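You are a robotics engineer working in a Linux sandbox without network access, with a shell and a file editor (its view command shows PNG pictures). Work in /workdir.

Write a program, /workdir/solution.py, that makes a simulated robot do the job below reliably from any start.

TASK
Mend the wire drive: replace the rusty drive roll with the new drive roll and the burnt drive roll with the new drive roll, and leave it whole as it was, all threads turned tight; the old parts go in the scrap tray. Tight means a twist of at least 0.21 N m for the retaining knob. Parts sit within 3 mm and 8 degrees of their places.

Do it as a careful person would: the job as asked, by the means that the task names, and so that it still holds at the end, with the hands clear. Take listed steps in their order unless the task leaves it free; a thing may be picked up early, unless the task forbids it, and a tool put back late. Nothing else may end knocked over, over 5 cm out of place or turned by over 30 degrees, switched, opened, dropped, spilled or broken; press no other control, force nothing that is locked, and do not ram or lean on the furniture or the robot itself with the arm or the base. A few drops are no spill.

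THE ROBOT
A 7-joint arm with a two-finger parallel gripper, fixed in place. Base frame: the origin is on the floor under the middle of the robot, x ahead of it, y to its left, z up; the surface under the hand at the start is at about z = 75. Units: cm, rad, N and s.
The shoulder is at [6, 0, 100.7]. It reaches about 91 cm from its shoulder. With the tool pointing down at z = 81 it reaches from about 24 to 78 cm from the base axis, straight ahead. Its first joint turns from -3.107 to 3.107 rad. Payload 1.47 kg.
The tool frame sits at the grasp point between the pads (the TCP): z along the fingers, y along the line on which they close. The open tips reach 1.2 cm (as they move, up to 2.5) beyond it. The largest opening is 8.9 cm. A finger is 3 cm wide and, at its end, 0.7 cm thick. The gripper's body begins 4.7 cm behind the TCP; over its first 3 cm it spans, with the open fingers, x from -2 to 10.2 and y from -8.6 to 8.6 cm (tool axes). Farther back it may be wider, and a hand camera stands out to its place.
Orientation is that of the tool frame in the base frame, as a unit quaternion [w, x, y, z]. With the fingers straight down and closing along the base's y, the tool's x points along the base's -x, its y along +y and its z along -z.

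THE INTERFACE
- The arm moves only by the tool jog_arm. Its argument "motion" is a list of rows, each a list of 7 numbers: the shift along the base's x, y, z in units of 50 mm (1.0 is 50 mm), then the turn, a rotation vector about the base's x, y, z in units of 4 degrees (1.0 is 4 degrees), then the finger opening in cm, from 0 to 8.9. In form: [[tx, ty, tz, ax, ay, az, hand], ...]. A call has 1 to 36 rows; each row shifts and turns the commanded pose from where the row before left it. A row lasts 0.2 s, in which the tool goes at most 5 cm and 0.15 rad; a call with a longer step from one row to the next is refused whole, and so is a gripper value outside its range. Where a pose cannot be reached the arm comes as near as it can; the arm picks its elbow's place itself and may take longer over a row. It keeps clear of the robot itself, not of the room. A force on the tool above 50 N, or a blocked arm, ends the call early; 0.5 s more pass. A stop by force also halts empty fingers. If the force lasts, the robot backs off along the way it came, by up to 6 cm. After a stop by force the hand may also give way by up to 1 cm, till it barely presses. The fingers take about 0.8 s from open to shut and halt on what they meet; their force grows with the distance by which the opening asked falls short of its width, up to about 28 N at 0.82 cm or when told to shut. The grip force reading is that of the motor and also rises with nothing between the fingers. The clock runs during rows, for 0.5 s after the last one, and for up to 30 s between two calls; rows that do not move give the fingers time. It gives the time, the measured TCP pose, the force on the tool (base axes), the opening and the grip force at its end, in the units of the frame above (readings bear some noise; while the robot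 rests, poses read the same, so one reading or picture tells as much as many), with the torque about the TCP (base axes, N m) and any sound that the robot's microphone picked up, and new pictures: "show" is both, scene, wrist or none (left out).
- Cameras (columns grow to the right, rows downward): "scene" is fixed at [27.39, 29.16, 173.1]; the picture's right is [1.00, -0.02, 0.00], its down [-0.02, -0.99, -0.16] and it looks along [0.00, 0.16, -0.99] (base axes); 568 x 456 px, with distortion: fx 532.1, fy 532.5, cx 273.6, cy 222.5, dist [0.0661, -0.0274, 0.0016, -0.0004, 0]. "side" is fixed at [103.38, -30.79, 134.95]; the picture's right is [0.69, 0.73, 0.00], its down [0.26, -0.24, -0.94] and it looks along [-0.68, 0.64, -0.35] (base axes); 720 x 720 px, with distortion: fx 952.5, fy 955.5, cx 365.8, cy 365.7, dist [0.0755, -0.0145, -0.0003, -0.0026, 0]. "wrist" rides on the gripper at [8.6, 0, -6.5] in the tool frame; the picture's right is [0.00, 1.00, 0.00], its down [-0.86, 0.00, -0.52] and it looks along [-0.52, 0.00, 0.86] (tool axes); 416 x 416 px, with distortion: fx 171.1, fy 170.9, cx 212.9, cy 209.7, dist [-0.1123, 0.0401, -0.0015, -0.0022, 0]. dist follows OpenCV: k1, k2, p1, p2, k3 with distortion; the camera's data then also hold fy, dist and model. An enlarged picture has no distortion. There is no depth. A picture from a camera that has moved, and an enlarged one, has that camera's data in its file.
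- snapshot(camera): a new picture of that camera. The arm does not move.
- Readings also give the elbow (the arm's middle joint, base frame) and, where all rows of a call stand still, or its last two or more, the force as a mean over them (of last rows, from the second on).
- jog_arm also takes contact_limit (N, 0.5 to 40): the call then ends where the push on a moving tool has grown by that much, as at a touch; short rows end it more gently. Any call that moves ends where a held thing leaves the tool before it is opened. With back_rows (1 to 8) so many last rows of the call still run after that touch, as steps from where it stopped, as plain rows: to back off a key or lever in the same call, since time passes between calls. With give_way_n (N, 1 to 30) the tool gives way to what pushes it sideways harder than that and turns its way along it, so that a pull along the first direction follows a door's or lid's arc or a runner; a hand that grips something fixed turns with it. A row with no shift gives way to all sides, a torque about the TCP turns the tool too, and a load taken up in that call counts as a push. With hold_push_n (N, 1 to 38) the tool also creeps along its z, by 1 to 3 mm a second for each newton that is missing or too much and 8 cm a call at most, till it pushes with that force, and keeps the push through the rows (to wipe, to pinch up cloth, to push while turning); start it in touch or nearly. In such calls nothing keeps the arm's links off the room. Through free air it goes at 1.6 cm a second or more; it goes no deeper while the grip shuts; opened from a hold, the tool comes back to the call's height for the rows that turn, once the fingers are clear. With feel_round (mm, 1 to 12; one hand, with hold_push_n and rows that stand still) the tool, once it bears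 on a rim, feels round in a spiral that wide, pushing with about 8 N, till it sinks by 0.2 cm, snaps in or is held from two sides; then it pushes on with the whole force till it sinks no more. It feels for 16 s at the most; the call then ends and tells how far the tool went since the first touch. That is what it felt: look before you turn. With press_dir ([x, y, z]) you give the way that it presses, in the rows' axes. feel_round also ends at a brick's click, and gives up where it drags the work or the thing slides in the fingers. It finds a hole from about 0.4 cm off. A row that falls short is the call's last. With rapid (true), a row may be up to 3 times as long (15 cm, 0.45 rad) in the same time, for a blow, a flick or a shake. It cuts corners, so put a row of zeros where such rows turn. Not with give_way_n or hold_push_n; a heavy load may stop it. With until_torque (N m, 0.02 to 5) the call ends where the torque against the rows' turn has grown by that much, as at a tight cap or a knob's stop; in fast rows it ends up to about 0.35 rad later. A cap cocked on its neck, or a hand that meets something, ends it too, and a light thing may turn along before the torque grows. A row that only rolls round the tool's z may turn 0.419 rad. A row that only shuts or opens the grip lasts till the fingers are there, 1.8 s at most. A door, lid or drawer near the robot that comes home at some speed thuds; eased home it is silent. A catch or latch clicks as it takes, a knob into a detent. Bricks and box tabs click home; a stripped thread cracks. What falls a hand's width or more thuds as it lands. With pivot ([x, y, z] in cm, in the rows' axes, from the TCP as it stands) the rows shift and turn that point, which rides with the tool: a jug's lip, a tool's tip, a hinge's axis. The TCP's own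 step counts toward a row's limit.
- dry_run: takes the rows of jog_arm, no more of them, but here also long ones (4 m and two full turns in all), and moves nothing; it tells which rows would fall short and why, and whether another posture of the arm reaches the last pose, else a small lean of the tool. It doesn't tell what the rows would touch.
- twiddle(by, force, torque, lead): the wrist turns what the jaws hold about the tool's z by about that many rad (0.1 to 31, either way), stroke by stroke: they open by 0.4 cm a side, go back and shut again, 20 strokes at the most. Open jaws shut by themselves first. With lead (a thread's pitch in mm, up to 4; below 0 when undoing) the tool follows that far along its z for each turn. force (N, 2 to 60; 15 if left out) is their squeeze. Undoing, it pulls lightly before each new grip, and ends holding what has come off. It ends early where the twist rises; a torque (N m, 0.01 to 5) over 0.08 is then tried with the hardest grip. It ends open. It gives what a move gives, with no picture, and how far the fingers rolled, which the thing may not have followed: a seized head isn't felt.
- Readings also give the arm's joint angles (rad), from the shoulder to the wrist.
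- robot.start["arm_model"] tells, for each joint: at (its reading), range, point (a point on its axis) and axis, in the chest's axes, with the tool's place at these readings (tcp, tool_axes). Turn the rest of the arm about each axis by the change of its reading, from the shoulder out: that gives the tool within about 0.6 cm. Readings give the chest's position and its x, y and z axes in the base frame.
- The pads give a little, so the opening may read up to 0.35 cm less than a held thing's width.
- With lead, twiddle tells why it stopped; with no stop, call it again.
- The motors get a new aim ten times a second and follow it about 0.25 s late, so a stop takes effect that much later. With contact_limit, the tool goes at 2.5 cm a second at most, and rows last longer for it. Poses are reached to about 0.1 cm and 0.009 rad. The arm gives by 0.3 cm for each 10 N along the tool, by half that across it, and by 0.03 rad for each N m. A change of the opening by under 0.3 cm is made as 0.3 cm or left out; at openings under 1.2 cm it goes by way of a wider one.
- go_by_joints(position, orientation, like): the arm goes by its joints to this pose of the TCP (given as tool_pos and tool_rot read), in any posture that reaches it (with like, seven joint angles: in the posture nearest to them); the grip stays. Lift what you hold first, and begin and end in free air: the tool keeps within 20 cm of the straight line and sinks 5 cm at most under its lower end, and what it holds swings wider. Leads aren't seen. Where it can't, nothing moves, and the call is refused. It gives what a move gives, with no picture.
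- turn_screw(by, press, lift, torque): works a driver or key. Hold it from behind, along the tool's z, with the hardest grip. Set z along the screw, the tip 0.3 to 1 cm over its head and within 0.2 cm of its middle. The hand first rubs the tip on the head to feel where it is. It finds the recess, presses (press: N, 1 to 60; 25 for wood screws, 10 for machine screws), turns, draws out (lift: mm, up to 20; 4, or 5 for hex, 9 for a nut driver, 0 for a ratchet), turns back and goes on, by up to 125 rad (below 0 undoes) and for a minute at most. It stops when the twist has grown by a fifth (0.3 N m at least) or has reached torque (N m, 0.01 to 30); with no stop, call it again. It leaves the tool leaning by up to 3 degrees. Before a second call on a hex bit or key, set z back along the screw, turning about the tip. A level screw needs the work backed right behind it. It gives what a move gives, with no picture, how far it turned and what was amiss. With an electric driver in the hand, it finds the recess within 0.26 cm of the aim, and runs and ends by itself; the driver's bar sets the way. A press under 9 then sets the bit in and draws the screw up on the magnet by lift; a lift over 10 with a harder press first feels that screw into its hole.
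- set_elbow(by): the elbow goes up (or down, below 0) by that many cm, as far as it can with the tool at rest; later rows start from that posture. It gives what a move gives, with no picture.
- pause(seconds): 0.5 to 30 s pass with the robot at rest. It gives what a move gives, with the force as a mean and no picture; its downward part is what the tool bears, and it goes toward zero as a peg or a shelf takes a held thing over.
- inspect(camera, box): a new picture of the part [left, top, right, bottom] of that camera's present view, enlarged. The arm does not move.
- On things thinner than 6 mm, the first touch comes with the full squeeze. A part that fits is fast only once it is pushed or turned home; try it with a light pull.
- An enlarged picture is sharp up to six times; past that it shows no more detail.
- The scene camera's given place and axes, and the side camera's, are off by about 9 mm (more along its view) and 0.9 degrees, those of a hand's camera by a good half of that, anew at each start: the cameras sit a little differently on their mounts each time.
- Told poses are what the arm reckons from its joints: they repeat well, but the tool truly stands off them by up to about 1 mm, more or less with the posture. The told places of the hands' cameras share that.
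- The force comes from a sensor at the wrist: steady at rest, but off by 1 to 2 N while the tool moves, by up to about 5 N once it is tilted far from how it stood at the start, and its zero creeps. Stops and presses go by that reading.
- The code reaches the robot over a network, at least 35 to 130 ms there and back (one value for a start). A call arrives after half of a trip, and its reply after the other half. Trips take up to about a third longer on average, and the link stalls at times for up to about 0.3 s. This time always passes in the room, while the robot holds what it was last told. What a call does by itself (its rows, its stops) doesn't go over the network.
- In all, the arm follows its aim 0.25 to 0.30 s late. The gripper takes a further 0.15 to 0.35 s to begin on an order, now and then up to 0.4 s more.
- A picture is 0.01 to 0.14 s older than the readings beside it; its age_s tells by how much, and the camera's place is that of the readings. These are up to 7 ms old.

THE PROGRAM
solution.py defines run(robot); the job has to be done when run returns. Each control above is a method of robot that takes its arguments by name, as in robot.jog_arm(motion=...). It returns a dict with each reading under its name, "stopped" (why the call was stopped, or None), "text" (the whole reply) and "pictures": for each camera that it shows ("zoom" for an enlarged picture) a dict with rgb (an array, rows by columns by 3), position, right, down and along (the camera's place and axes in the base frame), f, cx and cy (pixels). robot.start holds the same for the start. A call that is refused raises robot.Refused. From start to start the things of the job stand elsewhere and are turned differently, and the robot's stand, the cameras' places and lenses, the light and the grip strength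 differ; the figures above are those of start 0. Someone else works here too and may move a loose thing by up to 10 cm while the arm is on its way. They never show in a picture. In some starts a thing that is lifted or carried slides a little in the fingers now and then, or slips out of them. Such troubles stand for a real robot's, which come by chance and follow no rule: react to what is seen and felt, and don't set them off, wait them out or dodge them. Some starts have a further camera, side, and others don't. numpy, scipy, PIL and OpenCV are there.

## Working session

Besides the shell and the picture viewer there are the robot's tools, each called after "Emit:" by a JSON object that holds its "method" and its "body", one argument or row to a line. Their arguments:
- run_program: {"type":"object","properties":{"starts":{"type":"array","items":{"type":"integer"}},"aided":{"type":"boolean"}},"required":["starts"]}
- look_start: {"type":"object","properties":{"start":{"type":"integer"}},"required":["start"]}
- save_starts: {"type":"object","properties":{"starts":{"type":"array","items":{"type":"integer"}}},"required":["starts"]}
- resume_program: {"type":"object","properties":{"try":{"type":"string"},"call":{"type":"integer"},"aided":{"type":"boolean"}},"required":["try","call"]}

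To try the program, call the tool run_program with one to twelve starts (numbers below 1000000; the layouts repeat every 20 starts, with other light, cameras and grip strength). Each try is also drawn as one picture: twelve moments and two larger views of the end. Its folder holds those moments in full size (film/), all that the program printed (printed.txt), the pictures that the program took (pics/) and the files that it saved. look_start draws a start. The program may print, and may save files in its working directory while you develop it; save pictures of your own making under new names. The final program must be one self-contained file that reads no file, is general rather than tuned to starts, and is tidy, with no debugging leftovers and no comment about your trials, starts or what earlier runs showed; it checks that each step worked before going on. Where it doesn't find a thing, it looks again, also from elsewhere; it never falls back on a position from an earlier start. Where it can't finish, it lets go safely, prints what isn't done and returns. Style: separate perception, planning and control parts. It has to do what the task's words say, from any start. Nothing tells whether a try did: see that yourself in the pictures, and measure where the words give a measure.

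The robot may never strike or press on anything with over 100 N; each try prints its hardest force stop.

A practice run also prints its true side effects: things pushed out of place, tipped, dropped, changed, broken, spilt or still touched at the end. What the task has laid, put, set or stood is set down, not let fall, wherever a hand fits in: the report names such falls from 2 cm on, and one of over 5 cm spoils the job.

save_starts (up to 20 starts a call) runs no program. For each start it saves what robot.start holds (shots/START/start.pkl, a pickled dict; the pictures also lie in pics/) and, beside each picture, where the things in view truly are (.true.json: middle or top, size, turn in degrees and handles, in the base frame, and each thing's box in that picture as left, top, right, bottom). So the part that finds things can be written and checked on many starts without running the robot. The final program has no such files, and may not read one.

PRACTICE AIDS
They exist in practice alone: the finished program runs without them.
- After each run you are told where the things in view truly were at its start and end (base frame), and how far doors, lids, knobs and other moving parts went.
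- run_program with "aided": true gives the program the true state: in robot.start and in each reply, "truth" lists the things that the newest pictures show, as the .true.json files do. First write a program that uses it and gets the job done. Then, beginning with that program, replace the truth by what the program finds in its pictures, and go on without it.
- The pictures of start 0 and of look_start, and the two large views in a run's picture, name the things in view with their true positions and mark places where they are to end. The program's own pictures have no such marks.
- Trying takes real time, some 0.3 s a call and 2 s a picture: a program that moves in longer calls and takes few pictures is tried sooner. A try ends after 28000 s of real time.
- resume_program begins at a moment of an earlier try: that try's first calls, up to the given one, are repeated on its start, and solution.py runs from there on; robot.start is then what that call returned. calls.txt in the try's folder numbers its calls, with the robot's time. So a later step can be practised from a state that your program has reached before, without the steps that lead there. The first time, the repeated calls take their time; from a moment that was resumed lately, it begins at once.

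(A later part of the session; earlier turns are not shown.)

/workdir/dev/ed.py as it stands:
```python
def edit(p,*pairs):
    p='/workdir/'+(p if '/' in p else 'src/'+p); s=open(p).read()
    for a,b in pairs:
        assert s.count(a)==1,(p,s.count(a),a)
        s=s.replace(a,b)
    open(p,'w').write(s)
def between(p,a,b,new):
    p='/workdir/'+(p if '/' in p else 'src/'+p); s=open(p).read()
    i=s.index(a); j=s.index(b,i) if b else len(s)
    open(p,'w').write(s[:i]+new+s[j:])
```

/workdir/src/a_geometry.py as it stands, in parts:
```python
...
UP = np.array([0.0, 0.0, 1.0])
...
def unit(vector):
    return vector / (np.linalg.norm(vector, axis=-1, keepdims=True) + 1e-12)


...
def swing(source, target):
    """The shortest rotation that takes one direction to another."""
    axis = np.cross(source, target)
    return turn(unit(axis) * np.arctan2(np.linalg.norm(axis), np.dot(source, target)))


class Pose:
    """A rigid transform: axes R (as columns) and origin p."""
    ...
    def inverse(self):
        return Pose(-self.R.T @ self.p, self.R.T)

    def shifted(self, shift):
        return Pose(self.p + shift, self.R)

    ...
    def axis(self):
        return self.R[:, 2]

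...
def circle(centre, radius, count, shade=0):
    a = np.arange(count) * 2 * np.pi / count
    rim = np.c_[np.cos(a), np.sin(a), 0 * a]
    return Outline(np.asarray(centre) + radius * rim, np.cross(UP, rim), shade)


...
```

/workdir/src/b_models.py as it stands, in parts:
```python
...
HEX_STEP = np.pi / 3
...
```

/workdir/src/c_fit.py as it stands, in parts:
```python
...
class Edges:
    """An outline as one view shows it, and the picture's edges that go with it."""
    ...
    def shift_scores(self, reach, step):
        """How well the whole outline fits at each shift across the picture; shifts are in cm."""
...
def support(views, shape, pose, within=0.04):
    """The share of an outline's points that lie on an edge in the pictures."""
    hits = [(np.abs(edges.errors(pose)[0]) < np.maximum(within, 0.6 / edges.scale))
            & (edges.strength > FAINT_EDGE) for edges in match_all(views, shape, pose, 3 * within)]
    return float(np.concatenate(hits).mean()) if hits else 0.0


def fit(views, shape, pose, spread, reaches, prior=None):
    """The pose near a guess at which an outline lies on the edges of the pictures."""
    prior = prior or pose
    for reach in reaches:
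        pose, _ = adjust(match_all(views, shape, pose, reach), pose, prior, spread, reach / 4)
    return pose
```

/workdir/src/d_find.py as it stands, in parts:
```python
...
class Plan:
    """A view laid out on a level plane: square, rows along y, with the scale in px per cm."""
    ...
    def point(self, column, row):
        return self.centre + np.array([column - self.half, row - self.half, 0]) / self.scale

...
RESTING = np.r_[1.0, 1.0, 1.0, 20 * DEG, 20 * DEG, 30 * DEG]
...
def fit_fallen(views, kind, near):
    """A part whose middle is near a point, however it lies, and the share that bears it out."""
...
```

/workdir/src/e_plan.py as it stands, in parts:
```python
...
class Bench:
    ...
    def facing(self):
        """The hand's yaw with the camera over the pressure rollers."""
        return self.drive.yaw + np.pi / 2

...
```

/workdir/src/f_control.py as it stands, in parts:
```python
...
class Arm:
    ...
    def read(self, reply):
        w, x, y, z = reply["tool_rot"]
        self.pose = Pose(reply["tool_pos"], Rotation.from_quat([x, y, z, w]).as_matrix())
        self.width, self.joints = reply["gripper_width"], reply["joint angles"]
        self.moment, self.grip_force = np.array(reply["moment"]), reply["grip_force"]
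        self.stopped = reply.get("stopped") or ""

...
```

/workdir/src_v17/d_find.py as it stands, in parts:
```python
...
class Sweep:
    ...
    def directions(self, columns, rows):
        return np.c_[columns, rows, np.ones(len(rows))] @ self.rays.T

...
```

```bash
cd /workdir; cat src/g_job*
```

```text
# ----------------------------------------------------------------------------------------------
# The job
# ----------------------------------------------------------------------------------------------

class Station:
    """The robot at the bench: it finds the things, and picks parts up and sets them down."""

    def __init__(self, robot):
        self.arm = Arm(robot)
        self.eyes = Eyes(robot, self.arm)
        self.bench = self.tray = None
        self.scene_error = np.zeros(3)
        self.white = np.ones(3)
        self.loose, self.first_views = [], []

    def travel(self, goal):
        """Go to a tool pose over the things, and come down on it with care."""
        tool, load = self.arm.pose, self.arm.load
        hop = load and self.bench.hop(tool, goal, load)
        if hop:
            self.arm.move(*hop, shift_step=1.0)
        elif np.linalg.norm((goal.p - tool.p)[:2]) > 1 or angle_between(tool, goal) > 10 * DEG:
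            self.back_off()
            self.arm.move(*self.bench.route(self.arm.pose, self.bench.drawn_back(goal)))
        if goal.p[2] < self.bench.travel_z - 0.1:
            self.arm.approach(goal)
        else:
            self.arm.move(goal)

    def back_off(self):
        tool = self.arm.pose
        if tool.p[2] < self.bench.travel_z - 0.3:
            near = leaned_into_reach(tool.shifted(-2.5 * tool.axis))
            self.arm.move(near, self.bench.drawn_back(near), shift_step=1.0)

    def lookouts(self):
        """Move the arm to one place after another, so that the cameras see past it."""
        yield
        tool = self.arm.pose
        self.arm.move(leaned_into_reach(Pose([*tool.p[:2], max(tool.p[2], 97.0)], tool.R)))
        for swing_by in (0, -30, 30, -60, 60):
            self.arm.move(lookout(bearing(tool.p) + swing_by * DEG))
            yield

    def watch(self, point):
        self.travel(self.bench.looking_at(point, height=15.0))
        if self.arm.opening < FULL_OPENING - 0.3:
            self.arm.set_opening(FULL_OPENING)
        return self.eyes.wide()

    def views_round(self, point, height, half):
        """Enlarged views of a point: one from above it, then two pairs from opposite sides."""
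        centre, views = self.bench.looking_at(point, height, ahead=6.0), []
        for shift in [(0, 0, 0), (0, 4, 0), (0, -4, 0), (-3.5, 0, 0), (3.5, 0, 0)]:
            self.travel(leaned_into_reach(centre @ Pose(shift)))
            views.append(self.eyes.close_up(point, half))
        return views

    # Finding the drive and the tray

    def find_drive(self):
        for _ in self.lookouts():
            for camera, least in ((self.eyes.overview, 0.5), (self.eyes.wide, 0.55)):
                score, guess = spot_drive(camera())
                if score < least:
                    continue
                self.arm.move(Bench(guess).looking_at(guess.p, height=15.0))
                view = self.eyes.close_up(guess([0, 1, 0]), 14)
                drive, share = fit_drive(view, guess, UNKNOWN, reach=4.5)
                if share > 0.5:
                    return drive, guess
        raise NotFound("the wire drive was not found")

    def survey(self):
        """Find the drive, and use it to learn where the hand's camera sits."""
        drive, guess = self.find_drive()
        self.bench, sightings = Bench(drive), []
        for tool in list(self.bench.calibration_poses()):
            self.arm.move(tool)
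            view = self.eyes.close_up(drive([0, 1, 0]), 10.5)
            seen, share = fit_drive(view, drive, UNKNOWN, reach=3.0)
            if share > 0.6:
                sightings.append((view, view.camera.inverse() @ seen))
        if len(sightings) < 4:
            raise Trouble("the wire drive could not be measured")
        mount, drive = calibrate(sightings, self.eyes.mount, drive)
        views = [view for view, _ in sightings if support([view], DRIVE.gears, drive, 0.06) > 0.7]
        if len(views) < max(4, len(sightings) - 1):
            raise Trouble("the views of the wire drive do not agree")
        self.eyes.mount, self.bench = mount, Bench(drive)
        self.scene_error = (drive.p - guess.p) * [1, 1, 0]
        self.white = colour_on(views, drive @ Pose([0, -1.2, 0]), 0.9, 0.0)
        self.first_views = [self.watch(point) for point in self.bench.watch_points()]
        return views

    def sees_drive(self):
        """Bring the drive's pose up to date from where the hand is."""
        drive = self.bench.drive
        view = self.eyes.close_up(drive([0, 1, 0]), 8.5)
        for reach in (0.0, 2.5):
            seen, share = fit_drive(view, drive, reach=reach)
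            if share > 0.6:
                self.bench.drive = seen
                return True
        return False

    def look_at_drive(self):
        self.travel(self.bench.looking_at(self.bench.drive.p, height=10.0, ahead=2.0))
        if not self.sees_drive():
            drive, _ = self.find_drive()
            self.bench.drive = Pose([*drive.p[:2], self.bench.drive.p[2]],
                                    Pose.level(drive.p, drive.yaw).R)
            self.travel(self.bench.looking_at(drive.p, height=10.0, ahead=2.0))
            if not self.sees_drive():
                raise Trouble("the wire drive was lost from sight")

    def sees_tray(self):
        """Bring the tray's pose, and that of what is in it, up to date from where the hand is."""
        score, tray = spot_tray(self.eyes.wide(), self.bench.floor_z)
        if score < 0.7:
            return False
        if self.tray:
            tray = Pose.level(tray.p, self.tray.yaw + wrap(tray.yaw - self.tray.yaw, np.pi))
            for part in filter(self.in_tray, self.loose):
                part.pose = tray @ self.tray.inverse() @ part.pose
        self.tray = tray
        return True

    def look_at_tray(self):
        if self.tray:
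            self.travel(self.bench.looking_at(self.tray.p, height=14.0))
            if self.sees_tray():
                return
        for _ in self.lookouts():
            score, guess = spot_tray(self.eyes.overview(), self.bench.floor_z)
            if score > 0.4 and self.bench.allows(guess.p):
                self.travel(self.bench.looking_at(guess.p + self.scene_error, height=17.0))
            if self.sees_tray():
                return
        raise NotFound("the scrap tray was not found")

    def in_tray(self, part):
        if part.pose is None:
            return False
        x, y, z = self.tray.inverse()(part.kind.middle(part.pose))
        return (np.abs([x, y]) < TRAY_SIZE / 2 - 1.2).all() and z < TRAY_RIM

    # Finding loose parts

    def likely_places(self, kind):
        """Points on the bench near which such a part seems to stand, the likeliest first."""
        bench = self.bench
        level = bench.floor_z + kind.height
        for view_from in [None] + [(x, y) for y in (-6, 6) for x in (-18, 0, 18)] + [None]:
            if view_from:
                centre = np.r_[bench.first_seen([*view_from, 0])[:2], level]
                self.travel(bench.looking_at(centre, height=17.0))
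                spots = spot_rounds(self.eyes.close_up(centre, 14), kind, centre, 14)
            else:
                centre = np.r_[bench.drive.p[:2], level]
                spots = [(score, point + self.scene_error)
                         for score, point in spot_rounds(self.eyes.overview(), kind, centre, 38, 9)]
            for score, point in spots:
                if score > 0.5 and bench.allows(point) and not bench.over_drive(point):
                    yield point

    def standing_near(self, kind, point):
        """The poses and views of parts that stand on the bench or on the deck near a point."""
        levels = np.array([self.bench.floor_z, self.bench.drive.p[2] + DECK_Z]) + kind.height
        place = np.r_[point[:2], levels[0]]
        self.travel(self.bench.looking_at(place))
        view = self.eyes.close_up(place, 9)
        tops = [top for z in levels
                for score, top in spot_rounds(view, kind, np.r_[place[:2], z], 8, 3) if score > 0.4]
        for top in sorted(tops, key=lambda top: np.linalg.norm(top - point)):
            view = self.eyes.close_up(top, 3.5)
            pose, share = fit_standing(view, kind, top)
            if share > kind.sure:
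                yield pose, [view]

    def fallen_near(self, kind, point):
        """The poses and views of parts, however they lie, where the bench no longer looks as it did."""
        def distance(place):
            return np.linalg.norm((place - point)[:2])

        watched = zip(self.bench.watch_points(), self.first_views)
        for centre, before in sorted(watched, key=lambda pair: distance(pair[0])):
            now = self.watch(centre)
            places = [self.bench.landing(now.camera.p, spot)
                      for spot in spot_changes(before, now, centre, 14)]
            for place in sorted(filter(self.bench.allows, places), key=distance)[:8]:
                views = self.views_round(place, height=10.0, half=4.5)
                pose, share = fit_fallen(views, kind, place)
                if share > kind.sure:
                    yield pose, views

    def sightings(self, part):
        kind, last = part.kind, part.pose
        if last:
            for search in (self.standing_near, self.fallen_near)[::-1 if part.fallen else 1]:
                yield from search(kind, last.p)
        for place in self.likely_places(kind) if kind is ROLL else []:
            yield from self.standing_near(kind, place)
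        if not last:
            yield from self.fallen_near(kind, self.bench.drive.p)

    def is_wanted(self, part, pose, views):
        """A roll's state is told by its face's colour; one on its edge is the one that is missing."""
        if self.bench.is_mounted(part.kind, pose.p) or not self.bench.has_room_for(part.kind, pose):
            return False
        if part.kind is KNOB:
            return is_black(colour_on(views, pose, 1.0, KNOB.grip_height) / self.white)
        if pose.tilt < 50 * DEG:
            return roll_state(colour_on(views, pose, 1.55, ROLL.height) / self.white) == part.state
        return all(np.linalg.norm(other.pose.p - pose.p) > 2 for other in self.others(part))

    def others(self, part):
        return [other for other in self.loose if other is not part and other.pose]

    def find(self, part):
        for pose, views in self.sightings(part):
            if self.is_wanted(part, pose, views):
                part.pose = levelled(pose)
                return
        raise NotFound(f"the {part.name} was not found")

    # Picking up and setting down

    def surroundings(self, part):
        """Points on whatever stands round a part, other than the drive."""
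        middle, floor_z = part.kind.middle(part.pose), self.bench.floor_z
        if self.bench.over_drive(middle):
            return np.empty((0, 3))
        views = self.views_round(middle + 5 * UP, height=13.0, half=14.0)
        points = raised_points(views, floor_z, self.bench.travel_z - 2)
        own = distance_to(part.kind.solids, part.pose.inverse()(points)) < 0.5
        return filled_out(points[~own & ~self.bench.over_drive(points, 0.6)], floor_z)

    def known_obstacles(self, part):
        points = [other.kind.cover(other.pose) for other in self.others(part)]
        return np.vstack([self.bench.obstacles(), tray_rim(self.tray), *points])

    def pick(self, part):
        """Take hold of a part that lies loose."""
        kind = part.kind
        tool = plan_grasp(kind, part.pose, self.bench.floor_z, self.known_obstacles(part),
                          self.surroundings(part), part.failed_grasps)
        if not tool:
            part.failed_grasps = []
            raise Trouble(f"the hand has no room at the {part.name}")
        part.failed_grasps.append(tool)
        self.arm.set_opening(kind.wide)
        self.travel(tool.shifted(-4 * tool.axis))
        view = self.eyes.close_up(kind.middle(part.pose), 3.4)
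        seen, share = fit_part([view], kind, part.pose, RESTING * [0.4, 0.4, 0.1, 1, 1, 1])
        moved = kind.grip_point(seen) - kind.grip_point(part.pose)
        if share < 0.8 * kind.sure or np.linalg.norm(moved) > 0.8:
            raise Trouble(f"the {part.name} is no longer where it was")
        self.close_in(tool.shifted(moved), kind)
        self.arm.take(part, levelled(seen))

    def fetch(self, part):
        self.find(part)
        self.pick(part)

    def close_in(self, tool, kind):
        """Bring the open fingers down beside a part."""
        self.arm.approach(tool.shifted(-(kind.height - kind.tip_height + 0.6) * tool.axis))
        self.arm.probe(tool.p - self.arm.aim.p, shift_step=0.15)
        if not self.arm.is_at(tool, 0.35):
            raise Trouble(f"the fingers met something beside the {kind.name}")

    def measure_grip(self, part):
        kind = part.kind
        view = self.eyes.close_up(self.arm.pose(kind.middle(part.held)), 3.0, past_load=False)
        held, share = fit_held(view, kind, part.held)
        if share > 0.35:
            part.held = held
        return share > 0.35

    def lower(self, part, tool):
        """Set the held part down at a tool pose; tells whether it came to stand there."""
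        self.travel(leaned_into_reach(tool.shifted(3.0 * UP)))
        self.arm.approach(tool.shifted(2.0 * UP))
        if not self.arm.probe(-3.3 * UP) or self.arm.pose.p[2] > tool.p[2] + 0.6:
            return False
        self.arm.set_opening(part.kind.width + 0.7)
        part.pose = Pose.level([*part.pose.p[:2], part.kind.bottom(tool @ part.held)], part.pose.yaw)
        return True

    def park(self, part, spot):
        """Stand the held part on a spot of the drive."""
        def plan():
            return plan_setting_down(part.kind, part.held, self.bench.drive(spot),
                                     self.known_obstacles(part), self.bench.facing)

        self.travel(plan().shifted(3.5 * UP))
        if not self.sees_drive():
            self.look_at_drive()
        self.measure_grip(part)
        if not self.lower(part, plan()):
            raise Trouble(f"the {part.name} could not be set down on the deck")
        self.back_off()


class Job(Station):
    """The steps of the repair, each tried until it has been seen to work."""

    TRIES = 9

    def __init__(self, robot):
        super().__init__(robot)
        self.left = ["replacing the rusty drive roll", "replacing the burnt drive roll",
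                     "the last look at the scrap tray"]

    def persist(self, step, *arguments):
        tries = self.TRIES
        while True:
            try:
                return step(*arguments)
            except Trouble as trouble:
                tries -= trouble.cost
                if tries <= 0:
                    raise
                print(f"{trouble}; trying again")
            self.recover()

    def recover(self):
        if not self.arm.load and self.arm.grip_force > 3:
            self.arm.set_opening(self.arm.width + 0.8)
        if self.bench:
            self.back_off()
        if self.arm.wound_up:
            self.arm.unwind()

    def run(self):
        views = self.persist(self.survey)

        def rustiness(x):
            knob = [Cylinder((0, 0), KNOB.radius, (ROLL.height + 1.4, ROLL.height + KNOB.height))]
            red, _, blue = colour_on(views, self.bench.on_shaft(x), 1.7, ROLL.height, knob)
            return red / blue

        shafts = sorted(self.bench.mounted, key=rustiness, reverse=True)
        old_rolls = Part(ROLL, "rusty"), Part(ROLL, "burnt")
        self.persist(self.look_at_tray)
        for old, x in zip(old_rolls, shafts):
            self.replace_roll(old, x)
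            self.left.pop(0)
        for old, x in zip(old_rolls, shafts):
            self.persist(self.scrap_roll, old, x)
        self.left.pop(0)
        self.clear_hand()

    def replace_roll(self, old, x):
        knob = Part(KNOB)
        self.loose += [knob, old]
        self.persist(self.take_off_knob, knob, x)
        self.persist(self.scrap_roll, old, x)
        self.persist(self.mount_roll, Part(ROLL, "new"), x)
        self.persist(self.mount_knob, knob, x)
        self.loose.remove(knob)

    # Work at a shaft

    def go_to_shaft(self, kind, x, z):
        """Bring the open fingers down beside a part that sits on a shaft."""
        def plan():
            return straight_grasp(kind, self.bench.on_shaft(x, z), self.bench.facing)

        self.look_at_drive()
        self.arm.set_opening(kind.width + 0.9)
        self.travel(plan().shifted(3.5 * UP))
        if not self.sees_drive():
            raise Trouble("the wire drive was lost from sight")
        self.close_in(plan(), kind)

    def knob_height(self, x):
        """How high the knob stands on a shaft, or None if it is not there."""
        self.look_at_drive()
        view = self.eyes.close_up(self.bench.on_shaft(x, 3.2).p, 3.5)
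        spread = np.r_[0.03, 0.03, 0.5, 1 * DEG, 1 * DEG, 1 * DEG]
        pose, share = max((fit_part([view], KNOB, self.bench.on_shaft(x, z), spread, (0.15, 0.1))
                           for z in np.arange(ROLL.height, STUD_TOP + 0.2, 0.3)),
                          key=lambda result: result[1])
        return pose.p[2] - self.bench.drive.p[2] if share > KNOB.sure else None

    def roll_is_seated(self, x):
        self.look_at_drive()
        shaft = self.bench.on_shaft(x)
        view = self.eyes.close_up(shaft(UP), 3.5)
        pose, share = max((fit_part([view], ROLL, shaft.shifted(z * UP), RESTING, (0.2, 0.1))
                           for z in (0.0, 0.6, 1.2)), key=lambda result: result[1])
        return (share > ROLL.sure and np.linalg.norm(pose.p - shaft.p) < 0.2
                and pose.tilt < 4 * DEG)

    def line_up(self, part, x, z, gap):
        """Hold a part straight over its place on a shaft, with a gap under it."""
        def plan():
            return plan_mounting(part.kind, part.held, self.bench.on_shaft(x, z),
                                 self.known_obstacles(part))

        def demand(good_grip):
            if not good_grip:
                self.park(part, deck_corner(x))
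                raise Trouble(f"the {part.name} needs a new grip")

        demand(grip_is_fit(part.kind, part.held))
        self.travel(plan().shifted((gap + 0.5) * UP))
        if not self.sees_drive():
            self.look_at_drive()
        for step in (self.travel, self.arm.approach):
            demand(self.measure_grip(part) and grip_is_fit(part.kind, part.held))
            step(plan().shifted(gap * UP))
            self.sees_drive()

    def slide_down(self, part, z):
        """Lower a held part on its shaft, feeling for the way if it catches. Tells if it is down."""
        def gap():
            return part.pose.p[2] - self.bench.drive.p[2] - z

        for limit in (3.0, 5.0):
            if gap() > 0.25:
                self.arm.probe(-(gap() + 0.45) * UP, shift_step=0.08, limit=limit)
        if gap() > 0.25:
            self.arm.feel_in()
        return -0.4 < gap() < 0.28

    def unscrew(self, knob, x, z):
        self.go_to_shaft(KNOB, x, z)
        held = self.arm.pose.inverse() @ self.bench.on_shaft(x, z)
        for _ in range(5):
            if self.arm.twiddle(by=-20, lead=-THREAD_PITCH_MM):
                break
        if "come off" not in self.arm.stopped:
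            raise Trouble(f"the retaining knob did not come off ({self.arm.stopped})")
        self.arm.carry(knob, self.arm.pose @ held)
        self.bench.mounted[x] = 1
        if self.arm.probe(0.8 * UP, limit=4.0):
            self.arm.set_opening(KNOB.width + 0.9)
            raise Trouble("the retaining knob still hangs on its thread")

    def lift_off(self, old, x):
        self.go_to_shaft(ROLL, x, 0.0)
        self.arm.take(old, self.bench.on_shaft(x))
        self.bench.mounted[x] = 0
        if self.arm.probe((STUD_TOP + 0.5) * UP, shift_step=0.15, limit=12.0):
            self.arm.set_opening(ROLL.width + 0.7)
            raise Trouble(f"the {old.name} sticks on its shaft")

    # The four steps; each takes up from where its last try left off

    def take_off_knob(self, knob, x):
        if not self.arm.load:
            z = self.knob_height(x)
            if z is not None or self.bench.mounted[x] == 2:
                self.unscrew(knob, x, z or ROLL.height)
            else:
                self.fetch(knob)
        straight = grip_is_fit(KNOB, knob.held)
        self.park(knob, self.bench.knob_spot(x) if straight else deck_corner(-x))

    def is_scrapped(self, old):
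        self.look_at_tray()
        self.find(old)
        return self.in_tray(old)

    def scrap_roll(self, old, x):
        if old.pose is None:
            self.lift_off(old, x)
        elif not self.arm.load:
            if self.is_scrapped(old):
                if not old.fallen:
                    return
                old.fallen = False
            self.pick(old)
        self.look_at_tray()
        self.measure_grip(old)
        for spot in tray_spots(self.tray, [other.pose.p for other in self.others(old)]):
            if self.lower(old, plan_setting_down(ROLL, old.held, spot, self.known_obstacles(old),
                                                 self.bench.facing)):
                break
        if self.arm.load or not self.is_scrapped(old):
            raise Trouble(f"the {old.name} is not in the tray")

    def mount_roll(self, new, x):
        if self.arm.load or new.pose is None or not self.roll_is_seated(x):
            if not self.arm.load:
                self.fetch(new)
            self.line_up(new, x, 0.0, STUD_TOP + 0.5)
            if not self.slide_down(new, 0.0):
                raise Trouble("the new drive roll did not go down on its shaft")
            self.arm.set_opening(ROLL.width + 0.5)
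            if not self.roll_is_seated(x):
                raise Trouble("the new drive roll does not sit on its shaft")
        self.bench.mounted[x] = 1

    def mount_knob(self, knob, x):
        z = None if self.arm.load else self.knob_height(x)
        if z is not None:
            self.go_to_shaft(KNOB, x, z)
        else:
            if not self.arm.load:
                self.fetch(knob)
            self.line_up(knob, x, THREAD_START, STUD_TOP - THREAD_START + 0.5)
            if not self.slide_down(knob, THREAD_START):
                raise Trouble("the retaining knob did not find its stud")
        for _ in range(5):
            if self.arm.twiddle(by=20, lead=THREAD_PITCH_MM, torque=1.4 * TIGHT_TWIST):
                break
        if "torque" not in self.arm.stopped or not self.arm.bears_twist(1.15 * TIGHT_TWIST):
            raise Trouble(f"the retaining knob did not come tight ({self.arm.stopped})")
        z = self.knob_height(x)
        if z is None or abs(z - ROLL.height) > 0.2:
            raise Trouble("the retaining knob does not sit on its roll")
        self.bench.mounted[x] = 2

    # Leaving the bench

    def clear_hand(self):
        self.travel(self.bench.looking_at(self.bench.drive.p, height=17.0, ahead=8.0))

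    def let_go(self):
        """Put down whatever is in the hand, and draw the hand away."""
        self.recover()
        part = self.arm.load
        if part:
            taken = [self.bench.drive.inverse()(other.pose.p)[0] for other in self.others(part)
                     if self.bench.over_drive(other.pose.p)]
            self.park(part, deck_corner(-taken[0] if taken else 1))
        if self.bench:
            self.clear_hand()


def run(robot):
    job = Job(robot)
    try:
        job.run()
    except (Trouble, robot.Refused) as trouble:
        print(f"Stopped: {trouble}. Not done: {', '.join(job.left) or 'drawing the hand away'}.")
        try:
            job.persist(job.let_go)
        except (Trouble, robot.Refused) as trouble:
            print(f"The hand could not be cleared: {trouble}.")
```

```bash
cd /workdir; cat dev/hook.py dev/x_drop.py dev/t_chg.py dev/t_v.py; ls runs | tail -30
```

```text
# ---- development hook (not part of the final program)
import pickle as _pickle, time as _time, traceback as _tb
_state = {"n": 0, "job": None, "clock": 0}
def _P(p):
    if not p: return "None"
    return "[%.2f %.2f %.2f y%.1f t%.1f]" % (*p.p, p.yaw / DEG, p.tilt / DEG)
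def _log(*a): print("%6.1f" % _state["clock"], *a)
_read = Arm.read
def _r(self, reply):
    _read(self, reply); _state["clock"] = reply["clock"]
    _log("   arm", _P(self.pose), "w", self.width, "g", self.grip_force, "F", reply["wrist_force"], "Mz", reply["moment"][2], "j", *[round(reply["joint angles"][i], 2) for i in (0, 2, 6)], self.stopped[:110])
    extra = [l for l in reply["text"].split("\n") if l and not l.startswith(("clock", "tool_", "wrist_f", "moment", "gripper_w", "grip_f", "joint a", "elbow", "chest", "stopped"))]
    if extra: _log("      text", " | ".join(extra)[:300])
Arm.read = _r
_hv = Eyes.hand_view
def _h(self, picture, past_load=True):
    v = _hv(self, picture, past_load); _state["n"] += 1; v.n = _state["n"]
    pic = dict(picture); pic["rgb"] = cv2.imencode(".png", picture["rgb"])[1]
    ld = self.arm.load
    _pickle.dump({"pic": pic, "mount": (self.mount.p, self.mount.R), "tool": (self.arm.pose.p, self.arm.pose.R), "w": self.arm.width,
                  "held": ld and (ld.kind.name, ld.held.p, ld.held.R), "past": past_load,
                  "drive": _state["job"].bench and (_state["job"].bench.drive.p, _state["job"].bench.drive.R)}, open("v%03d.pkl" % v.n, "wb"))
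    return v
Eyes.hand_view = _h
def _wrapf(name, show):
    f = globals()[name]
    def g(*a, **k):
        _state["depth"] = _state.get("depth", 0) + 1; t = _time.process_time()
        try: r = f(*a, **k)
        finally: _state["depth"] -= 1
        if _state["depth"] == 0: _log("  ", name, "v%d" % _state["n"], show(r, a), "%.1fs" % (_time.process_time() - t))
        return r
    globals()[name] = g
for _n in ("fit_drive", "fit_part", "fit_standing", "fit_held", "fit_fallen"): _wrapf(_n, lambda r, a: _P(r[0]) + " %.2f" % r[1])
for _n in ("spot_drive", "spot_tray"): _wrapf(_n, lambda r, a: _P(r[1]) + " %.2f" % r[0])
_wrapf("spot_rounds", lambda r, a: " ".join("%.2f@(%.1f,%.1f,%.1f)" % (s, *p) for s, p in r))
_wrapf("calibrate", lambda r, a: str(r[0].p.round(2)) + _P(r[1]))
_wrapf("plan_grasp", lambda r, a: r and _P(r) + " held " + _P(r.inverse() @ a[1]) + " room %.2f" % clearance(r, a[0].wide, np.vstack([a[3], a[4]]), 3))
_wrapf("plan_setting_down", lambda r, a: _P(r) + " part " + _P(r @ a[1]) + " room %.2f" % clearance(r, a[0].wide, a[3], 3))
_wrapf("spot_changes", lambda r, a: "(v%d) " % a[0].n + " ".join("(%.1f,%.1f)" % tuple(p[:2]) for p in r))
_ff = fit_fallen
def fit_fallen(views, kind, near):
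    _log("   fallen?", kind.name, "v%d" % views[0].n, near.round(2).tolist()); return _ff(views, kind, near)
_wrapf("is_black", lambda r, a: str(r) + str(a[0].round(2)))
_wrapf("raised_points", lambda r, a: len(r))
_wrapf("roll_state", lambda r, a: r + str((a[0] / a[0].mean()).round(2)))
def _wrapm(cls, name):
    f = getattr(cls, name)
    def g(self, *a, **k):
        _log(">", name, *[getattr(x, "name", x if isinstance(x, (float, str)) else "") for x in a])
        return f(self, *a, **k)
    g.__name__ = name; setattr(cls, name, g)
for _n in ("survey", "find", "pick", "park", "look_at_tray", "lower"): _wrapm(Station, _n)
for _n in ("take_off_knob", "scrap_roll", "mount_roll", "mount_knob", "line_up"): _wrapm(Job, _n)
_init = Job.__init__
def _i(self, robot): _state["job"] = self; _init(self, robot)
Job.__init__ = _i
_run = run
def run(robot):
    import io, contextlib
    buf = io.StringIO()
    try:
        with contextlib.redirect_stdout(buf): _run(robot)
    except Exception as e: buf.write("RECOVERED\n" if str(e) == "recovered" else _tb.format_exc())
    open("log.txt", "w").write(buf.getvalue())
    print("\n".join(l for l in buf.getvalue().split("\n") if not l[:7].strip().replace(".", "").isdigit())[-900:], "clock", _state["clock"])

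# ---- practice only: let a carried part fall once, to exercise the recovery
_drop = {"done": False, "way": 0.0, "loads": 0}
_jog, _carry, _run2 = Arm.jog, Arm.carry, run
def _c(self, part, pose):
    _drop["loads"] = _drop.get("step", 0); _drop["way"] = 0.0; _carry(self, part, pose)
def _j(self, poses, **o):
    if self.load and not _drop["done"] and _drop["loads"] == _drop["which"]:
        last = self.aim
        for i, p in enumerate(poses):
            _drop["way"] += np.linalg.norm(p.p - last.p); last = p
            if _drop["way"] > _drop["after"]:
                _drop["done"] = True
                _jog(self, poses[:i + 1], **o)
                _log("DROP", self.load.name, _P(self.load.pose)); print("dropping", self.load.name, _P(_state["job"].bench.drive.inverse() @ self.load.pose))
                self.opening = self.load.kind.width + 0.6
                return _jog(self, poses[i:i + 2] + [poses[min(i + 1, len(poses) - 1)]] * 4)
    return _jog(self, poses, **o)
Arm.jog, Arm.carry = _j, _c
_rr = Job.replace_roll
def _once(self, old, x):
    _rr(self, old, x); self.clear_hand(); raise SystemExit
def run(robot):
    rng = np.random.default_rng(int(abs(robot.start["pictures"]["scene"]["position"][0] * 1000)) + SEED)
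    _drop["which"] = int(rng.choice(WHICH)); _drop["after"] = {1: rng.uniform(1, 9), 2: rng.uniform(3, 27), 3: rng.uniform(4, 32), 4: rng.uniform(2, 11)}[_drop["which"]]
    _run2(robot)
_persist = Job.persist
def _p(self, step, *a):
    _drop["step"] = {"take_off_knob": 1, "scrap_roll": 2, "mount_roll": 3, "mount_knob": 4}.get(step.__name__, 0)
    r = _persist(self, step, *a)
    if (_drop["done"] or _drop["loads"] >= _drop["which"]) and step.__name__ in STOP_AFTER:
        self.clear_hand(); raise _Enough("recovered")
    return r
class _Enough(Exception): pass
Job.persist = _p
exec(open('/workdir/dev/lib.py').read())
ims=[]
for r,a,b,i in [('019_start12',9,18,1),('019_start12',8,34,0),('019_start12',10,45,2)]:
    A,B=loadv(r,a),loadv(r,b); bench=Bench(A.drive); c=bench.watch_points()[i]
    print(A.hand[0].p,B.hand[0].p,angle_between(A.hand[0],B.hand[0])/DEG,A.d['w'],B.d['w'])
    plans=[Plan(v,c,14,6) for v in (A,B)]
    old,new=(np.sqrt(p.rgb+20)*20 for p in plans)
    near=np.ones((3,3),np.uint8)
    ex=np.maximum(new-cv2.dilate(old,near),cv2.erode(old,near)-new).max(-1)
    ch=np.clip((ex-5)/15,0,1)*(plans[0].seen&plans[1].seen)
    ims+=[img(A),img(B),np.uint8(plans[1].rgb[::-1,:,::-1]),np.uint8(np.dstack([ch*255]*3))[::-1]]
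sheet(ims,4)
exec(open('/workdir/dev/lib.py').read())
ims=[]
for a in sys.argv[1:]:
    r,n=a.split(':'); ims.append(img(loadv(r,int(n))))
sheet(ims,min(4,len(ims)))
020_start0
020_start10
020_start12
020_start9
021_start1
021_start2
021_start3
021_start4
021_start5
021_start6
021_start7
021_start8
022_start8
023_start8
024_start11
024_start13
024_start14
024_start15
024_start16
024_start17
024_start3
024_start7
025_start11
025_start13
025_start14
025_start15
025_start16
025_start17
025_start3
025_start7
```

```bash
cd /workdir; cp -r src src_v25; cat > /tmp/e1.py <<'EOF'
exec(open('/workdir/dev/ed.py').read())
between('d_find.py','def fit_fallen','def levelled','''def fit_fallen(views, kind, near):
    """A part whose middle is near a point, however it lies, and the share that bears it out."""
    span = np.arange(-1.8, 1.9, 0.15)
    middles = near + np.stack(np.meshgrid(span, span, span), -1).reshape(-1, 3)
    lookups = {}

    def placed(axis):
        """The score and the pose of the best place for the part with this axis."""
        pose, total = Pose(near - axis * kind.height / 2, swing(UP, axis)), 0
        for view in views:
            shifts, scores = Edges(view, kind.contour, pose).shift_scores(2.2, 0.13)
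            if view not in lookups:
                local, there = view.camera.inverse()(near), view.camera.inverse()(middles)
                seen_shifts = there[:, :2] * local[2] / there[:, 2:] - local[:2]
                lookups[view] = cKDTree(shifts).query(seen_shifts)[1]
            total = total + scores[lookups[view]]
        return total.max(), pose.shifted(middles[total.argmax()] - near)

    def best(guesses, count):
        return sorted(guesses, key=lambda guess: -guess[0])[:count]

    level = circle((0, 0, 0), 1, 36).points
    axes = np.vstack([directions(100), level, UP])
    guesses = [placed(axis) for axis in axes[axes[:, 2] >= 0 if kind.bore else slice(None)]]
    guesses = [best([(score, pose)] + [placed(pose.R @ unit(UP + 0.14 * side))
                                       for side in level[::6]], 1)[0]
               for score, pose in best(guesses, 8)]
    results = []
    for _, guess in guesses:
        for spin in np.arange(3 if kind.bore else 1) * HEX_STEP / 3:
            pose = fit(views, kind.contour, guess @ Pose.level((0, 0, 0), spin), RESTING,
                       (0.25, 0.15, 0.1, 0.06))
            results.append((kind.facing(pose, UP), support(views, kind.contour, pose)))
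    return max(results, key=lambda result: result[1])


def spot_changes(before, after, centre, half):
    """Points on the centre's level where two views from one place differ over a part's size."""
    plans = [Plan(view, centre, half, scale=6) for view in (before, after)]
    seen = plans[0].seen & plans[1].seen
    gain = np.median((plans[0].rgb[seen] + 1) / (plans[1].rgb[seen] + 1), axis=0)
    old, new = (np.sqrt(rgb + 20) * 20 for rgb in (plans[0].rgb, plans[1].rgb * gain))
    near = np.ones((3, 3), np.uint8)
    excess = np.maximum(new - cv2.dilate(old, near), cv2.erode(old, near) - new).max(-1)
    change = np.clip((excess - 5) / 15, 0, 1) * seen
    score = cv2.GaussianBlur(change.astype(np.float32), (0, 0), 1.2 * plans[0].scale)
    rows, columns = np.nonzero((score == ndimage.maximum_filter(score, 19)) & (score > 0.12))
    return [plans[0].point(column, row) for row, column in zip(rows, columns)]


''')
EOF
python3 /tmp/e1.py
grep -h -A1 "fallen?" runs/0{19,20,21,22,23,24,25}_*/log.txt | head -150; grep -c "fallen?" runs/0{19,20,21,22,23,24,25}_*/log.txt
```

```text
 276.9    fallen? retaining knob v19 [28.33, 48.67, 80.88]
 276.9    fit_fallen v23 [29.21 50.18 82.11 y-47.6 t75.9] 0.77 12.9s
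--
 265.1    fallen? retaining knob v19 [43.92, 20.95, 81.66]
 265.1    fit_fallen v23 [44.28 20.29 78.63 y2.8 t16.2] 0.24 12.7s
--
 287.1    fallen? retaining knob v24 [41.75, 24.62, 81.66]
 287.1    fit_fallen v28 [42.10 25.25 79.56 y-0.3 t6.6] 0.31 13.0s
--
 309.9    fallen? retaining knob v29 [38.55, 20.46, 80.86]
 309.9    fit_fallen v33 [39.21 18.65 82.05 y43.3 t6.1] 0.24 13.0s
--
 336.0    fallen? retaining knob v35 [42.2, 24.13, 81.66]
 336.0    fit_fallen v39 [42.05 26.07 79.68 y-2.3 t14.7] 0.30 12.8s
--
 359.4    fallen? retaining knob v40 [26.91, 29.45, 76.46]
 359.4    fit_fallen v44 [25.95 31.80 73.94 y-2.7 t21.8] 0.30 12.6s
--
 386.7    fallen? retaining knob v46 [51.41, 22.18, 83.06]
 386.7    fit_fallen v50 [50.38 21.16 79.41 y3.1 t6.0] 0.70 12.8s
--
 280.4    fallen? retaining knob v19 [36.27, 50.7, 81.66]
 280.4    fit_fallen v23 [34.64 51.33 81.35 y-5.6 t20.6] 0.30 12.9s
--
 303.0    fallen? retaining knob v24 [27.01, 51.93, 81.66]
 303.0    fit_fallen v28 [25.70 53.17 79.62 y0.8 t41.6] 0.29 13.1s
--
 333.5    fallen? retaining knob v31 [25.94, 53.14, 81.66]
 333.5    fit_fallen v35 [27.58 53.22 82.94 y44.9 t14.0] 0.31 13.2s
--
 361.1    fallen? retaining knob v42 [36.28, 50.85, 81.66]
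 361.1    fit_fallen v46 [35.23 51.92 83.51 y-58.8 t17.4] 0.27 12.7s
--
 383.4    fallen? retaining knob v47 [27.02, 51.81, 81.66]
 383.4    fit_fallen v51 [25.72 53.17 79.59 y0.3 t40.8] 0.28 12.7s
--
 413.5    fallen? retaining knob v54 [25.97, 53.02, 81.66]
 413.5    fit_fallen v58 [26.06 52.74 79.12 y3.2 t10.1] 0.30 13.2s
--
 267.5    fallen? retaining knob v19 [12.25, 51.98, 81.54]
 267.5    fit_fallen v23 [13.00 52.24 79.88 y0.5 t18.3] 0.29 13.0s
--
 290.2    fallen? retaining knob v24 [16.51, 46.56, 80.74]
 290.2    fit_fallen v28 [16.59 45.85 81.33 y45.3 t11.8] 0.22 13.0s
--
 312.5    fallen? retaining knob v29 [13.21, 46.7, 80.74]
 312.5    fit_fallen v33 [13.25 48.35 80.47 y-162.9 t26.5] 0.20 12.7s
--
 335.0    fallen? retaining knob v34 [18.58, 57.04, 81.34]
 335.0    fit_fallen v38 [20.65 55.89 82.20 y-50.5 t11.4] 0.31 12.6s
--
 357.2    fallen? retaining knob v39 [10.93, 56.74, 82.94]
 357.2    fit_fallen v43 [12.25 55.81 79.28 y-3.9 t2.3] 0.70 12.8s
--
 410.9    fallen? retaining knob v48 [27.03, 58.07, 81.46]
 410.9    fit_fallen v52 [26.70 57.47 80.69 y14.3 t2.6] 0.68 11.8s
--
1007.4    fallen? retaining knob v97 [28.14, 56.96, 81.45]
1007.4    fit_fallen v101 [26.63 57.50 80.71 y4.9 t1.4] 0.70 10.7s
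--
 408.3    fallen? retaining knob v48 [21.78, 58.47, 81.46]
 408.3    fit_fallen v52 [21.43 57.66 80.73 y-4.5 t1.5] 0.61 12.2s
--
1021.0    fallen? retaining knob v97 [21.51, 58.47, 81.47]
1021.0    fit_fallen v101 [21.55 57.56 80.72 y-0.8 t3.2] 0.61 10.2s
--
 399.9    fallen? retaining knob v48 [49.79, 25.72, 81.47]
 399.9    fit_fallen v52 [48.84 25.44 80.66 y2.8 t1.4] 0.71 12.2s
--
1019.6    fallen? retaining knob v97 [48.26, 25.88, 81.42]
1019.6    fit_fallen v101 [48.89 25.55 80.66 y-5.3 t1.4] 0.75 10.5s
--
 306.7    fallen? drive roll v22 [26.92, 51.88, 81.8]
 306.7    fit_fallen v26 [27.27 52.21 80.93 y-0.7 t1.0] 0.92 12.0s
--
 451.9    fallen? retaining knob v56 [30.91, 57.93, 81.6]
 451.9    fit_fallen v60 [31.40 57.60 80.82 y1.3 t1.4] 0.73 12.0s
--
1040.7    fallen? retaining knob v105 [30.9, 58.33, 81.59]
1040.7    fit_fallen v109 [31.36 57.62 80.81 y-4.5 t1.3] 0.71 10.5s
--
 340.6    fallen? drive roll v24 [42.94, 68.36, 76.47]
 340.6    fit_fallen v28 [43.01 68.30 75.36 y-23.3 t2.7] 0.88 10.3s
--
 461.7    fallen? drive roll v50 [10.34, 66.33, 76.48]
 461.7    fit_fallen v54 [9.64 66.36 74.94 y64.9 t0.5] 0.85 11.2s
--
 556.3    fallen? retaining knob v76 [26.48, 68.68, 81.46]
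 556.3    fit_fallen v80 [26.32 67.66 80.66 y0.1 t1.7] 0.65 11.0s
--
1204.8    fallen? retaining knob v132 [27.04, 68.42, 81.46]
1204.8    fit_fallen v136 [26.48 67.56 80.62 y-2.3 t3.3] 0.63 10.4s
--
1503.5    fallen? drive roll v154 [43.47, 67.66, 76.48]
1503.5    fit_fallen v158 [43.01 68.30 75.35 y-23.1 t2.6] 0.89 9.6s
--
 389.0    fallen? drive roll v36 [2.25, 51.37, 76.46]
 389.0    fit_fallen v40 [1.45 52.10 75.33 y0.4 t76.4] 0.27 11.2s
--
 409.2    fallen? drive roll v41 [5.63, 56.17, 76.46]
 409.2    fit_fallen v45 [4.34 55.79 74.06 y30.7 t84.0] 0.20 11.3s
--
 429.9    fallen? drive roll v46 [-1.49, 61.86, 76.46]
 429.9    fit_fallen v50 [-0.78 60.17 73.86 y22.3 t83.4] 0.22 12.0s
--
 452.2    fallen? drive roll v51 [15.85, 58.08, 81.66]
 452.2    fit_fallen v55 [16.50 57.55 79.87 y50.5 t18.3] 0.25 11.8s
--
 473.7    fallen? drive roll v56 [8.12, 69.33, 76.46]
 473.7    fit_fallen v60 [8.16 68.14 76.99 y-2.9 t71.3] 0.17 12.1s
--
 495.5    fallen? drive roll v61 [19.5, 69.51, 76.46]
 495.5    fit_fallen v65 [21.21 68.27 77.43 y17.1 t59.1] 0.08 11.5s
--
 519.9    fallen? drive roll v67 [6.61, 51.08, 76.46]
 519.9    fit_fallen v71 [5.48 49.96 74.95 y35.6 t77.0] 0.18 11.2s
--
 540.8    fallen? drive roll v72 [17.39, 57.21, 81.66]
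 540.8    fit_fallen v76 [18.58 57.33 80.62 y10.3 t52.7] 0.25 11.5s
--
 561.4    fallen? drive roll v77 [21.33, 63.46, 81.46]
 561.4    fit_fallen v81 [22.62 61.90 82.71 y-0.9 t64.4] 0.27 10.7s
--
 581.8    fallen? drive roll v82 [30.19, 63.56, 85.46]
 581.8    fit_fallen v86 [28.54 63.71 83.64 y12.9 t85.5] 0.29 10.5s
--
 604.0    fallen? drive roll v88 [39.27, 64.15, 76.46]
 604.0    fit_fallen v92 [39.09 64.19 75.36 y10.5 t0.6] 0.83 10.4s
--
 705.1    fallen? retaining knob v118 [21.59, 63.59, 81.46]
 705.1    fit_fallen v122 [21.44 62.75 80.66 y-0.7 t2.0] 0.66 10.9s
--
1258.4    fallen? drive roll v169 [18.13, 58.79, 82.68]
1258.4    fit_fallen v173 [20.16 58.73 82.68 y3.7 t78.7] 0.28 10.9s
--
1278.8    fallen? drive roll v174 [25.93, 57.06, 81.68]
1278.8    fit_fallen v178 [25.83 55.89 80.41 y54.4 t55.6] 0.24 11.0s
--
1299.1    fallen? drive roll v179 [21.33, 63.58, 81.48]
1299.1    fit_fallen v183 [20.12 61.72 81.67 y-7.2 t77.2] 0.28 9.9s
--
1318.7    fallen? drive roll v184 [30.17, 63.42, 85.48]
1318.7    fit_fallen v188 [28.86 65.56 87.47 y50.0 t80.8] 0.35 10.1s
--
1339.1    fallen? drive roll v189 [12.46, 64.08, 85.28]
1339.1    fit_fallen v193 [13.88 62.49 82.91 y-1.5 t21.8] 0.31 10.6s
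--
1360.5    fallen? drive roll v194 [36.5, 58.92, 76.48]
1360.5    fit_fallen v198 [39.00 58.36 75.35 y59.4 t0.4] 0.90 9.7s
--
runs/019_start0/log.txt:1
runs/019_start12/log.txt:6
runs/019_start4/log.txt:6
runs/019_start8/log.txt:5
runs/020_start0/log.txt:2
runs/020_start10/log.txt:2
runs/020_start12/log.txt:2
runs/020_start9/log.txt:3
runs/021_start1/log.txt:5
runs/021_start2/log.txt:168
runs/021_start3/log.txt:4
runs/021_start4/log.txt:13
runs/021_start5/log.txt:3
runs/021_start6/log.txt:3
runs/021_start7/log.txt:2
runs/021_start8/log.txt:43
runs/024_start11/log.txt:2
runs/024_start13/log.txt:2
runs/024_start14/log.txt:2
runs/024_start15/log.txt:2
runs/024_start16/log.txt:2
runs/024_start17/log.txt:2
runs/024_start3/log.txt:2
runs/024_start7/log.txt:2
runs/025_start11/log.txt:3
runs/025_start13/log.txt:1
runs/025_start14/log.txt:1
runs/025_start15/log.txt:1
runs/025_start16/log.txt:1
runs/025_start17/log.txt:1
runs/025_start3/log.txt:1
runs/025_start7/log.txt:44grep: runs/022_*/log.txt: No such file or directory
grep: runs/023_*/log.txt: No such file or directory
```

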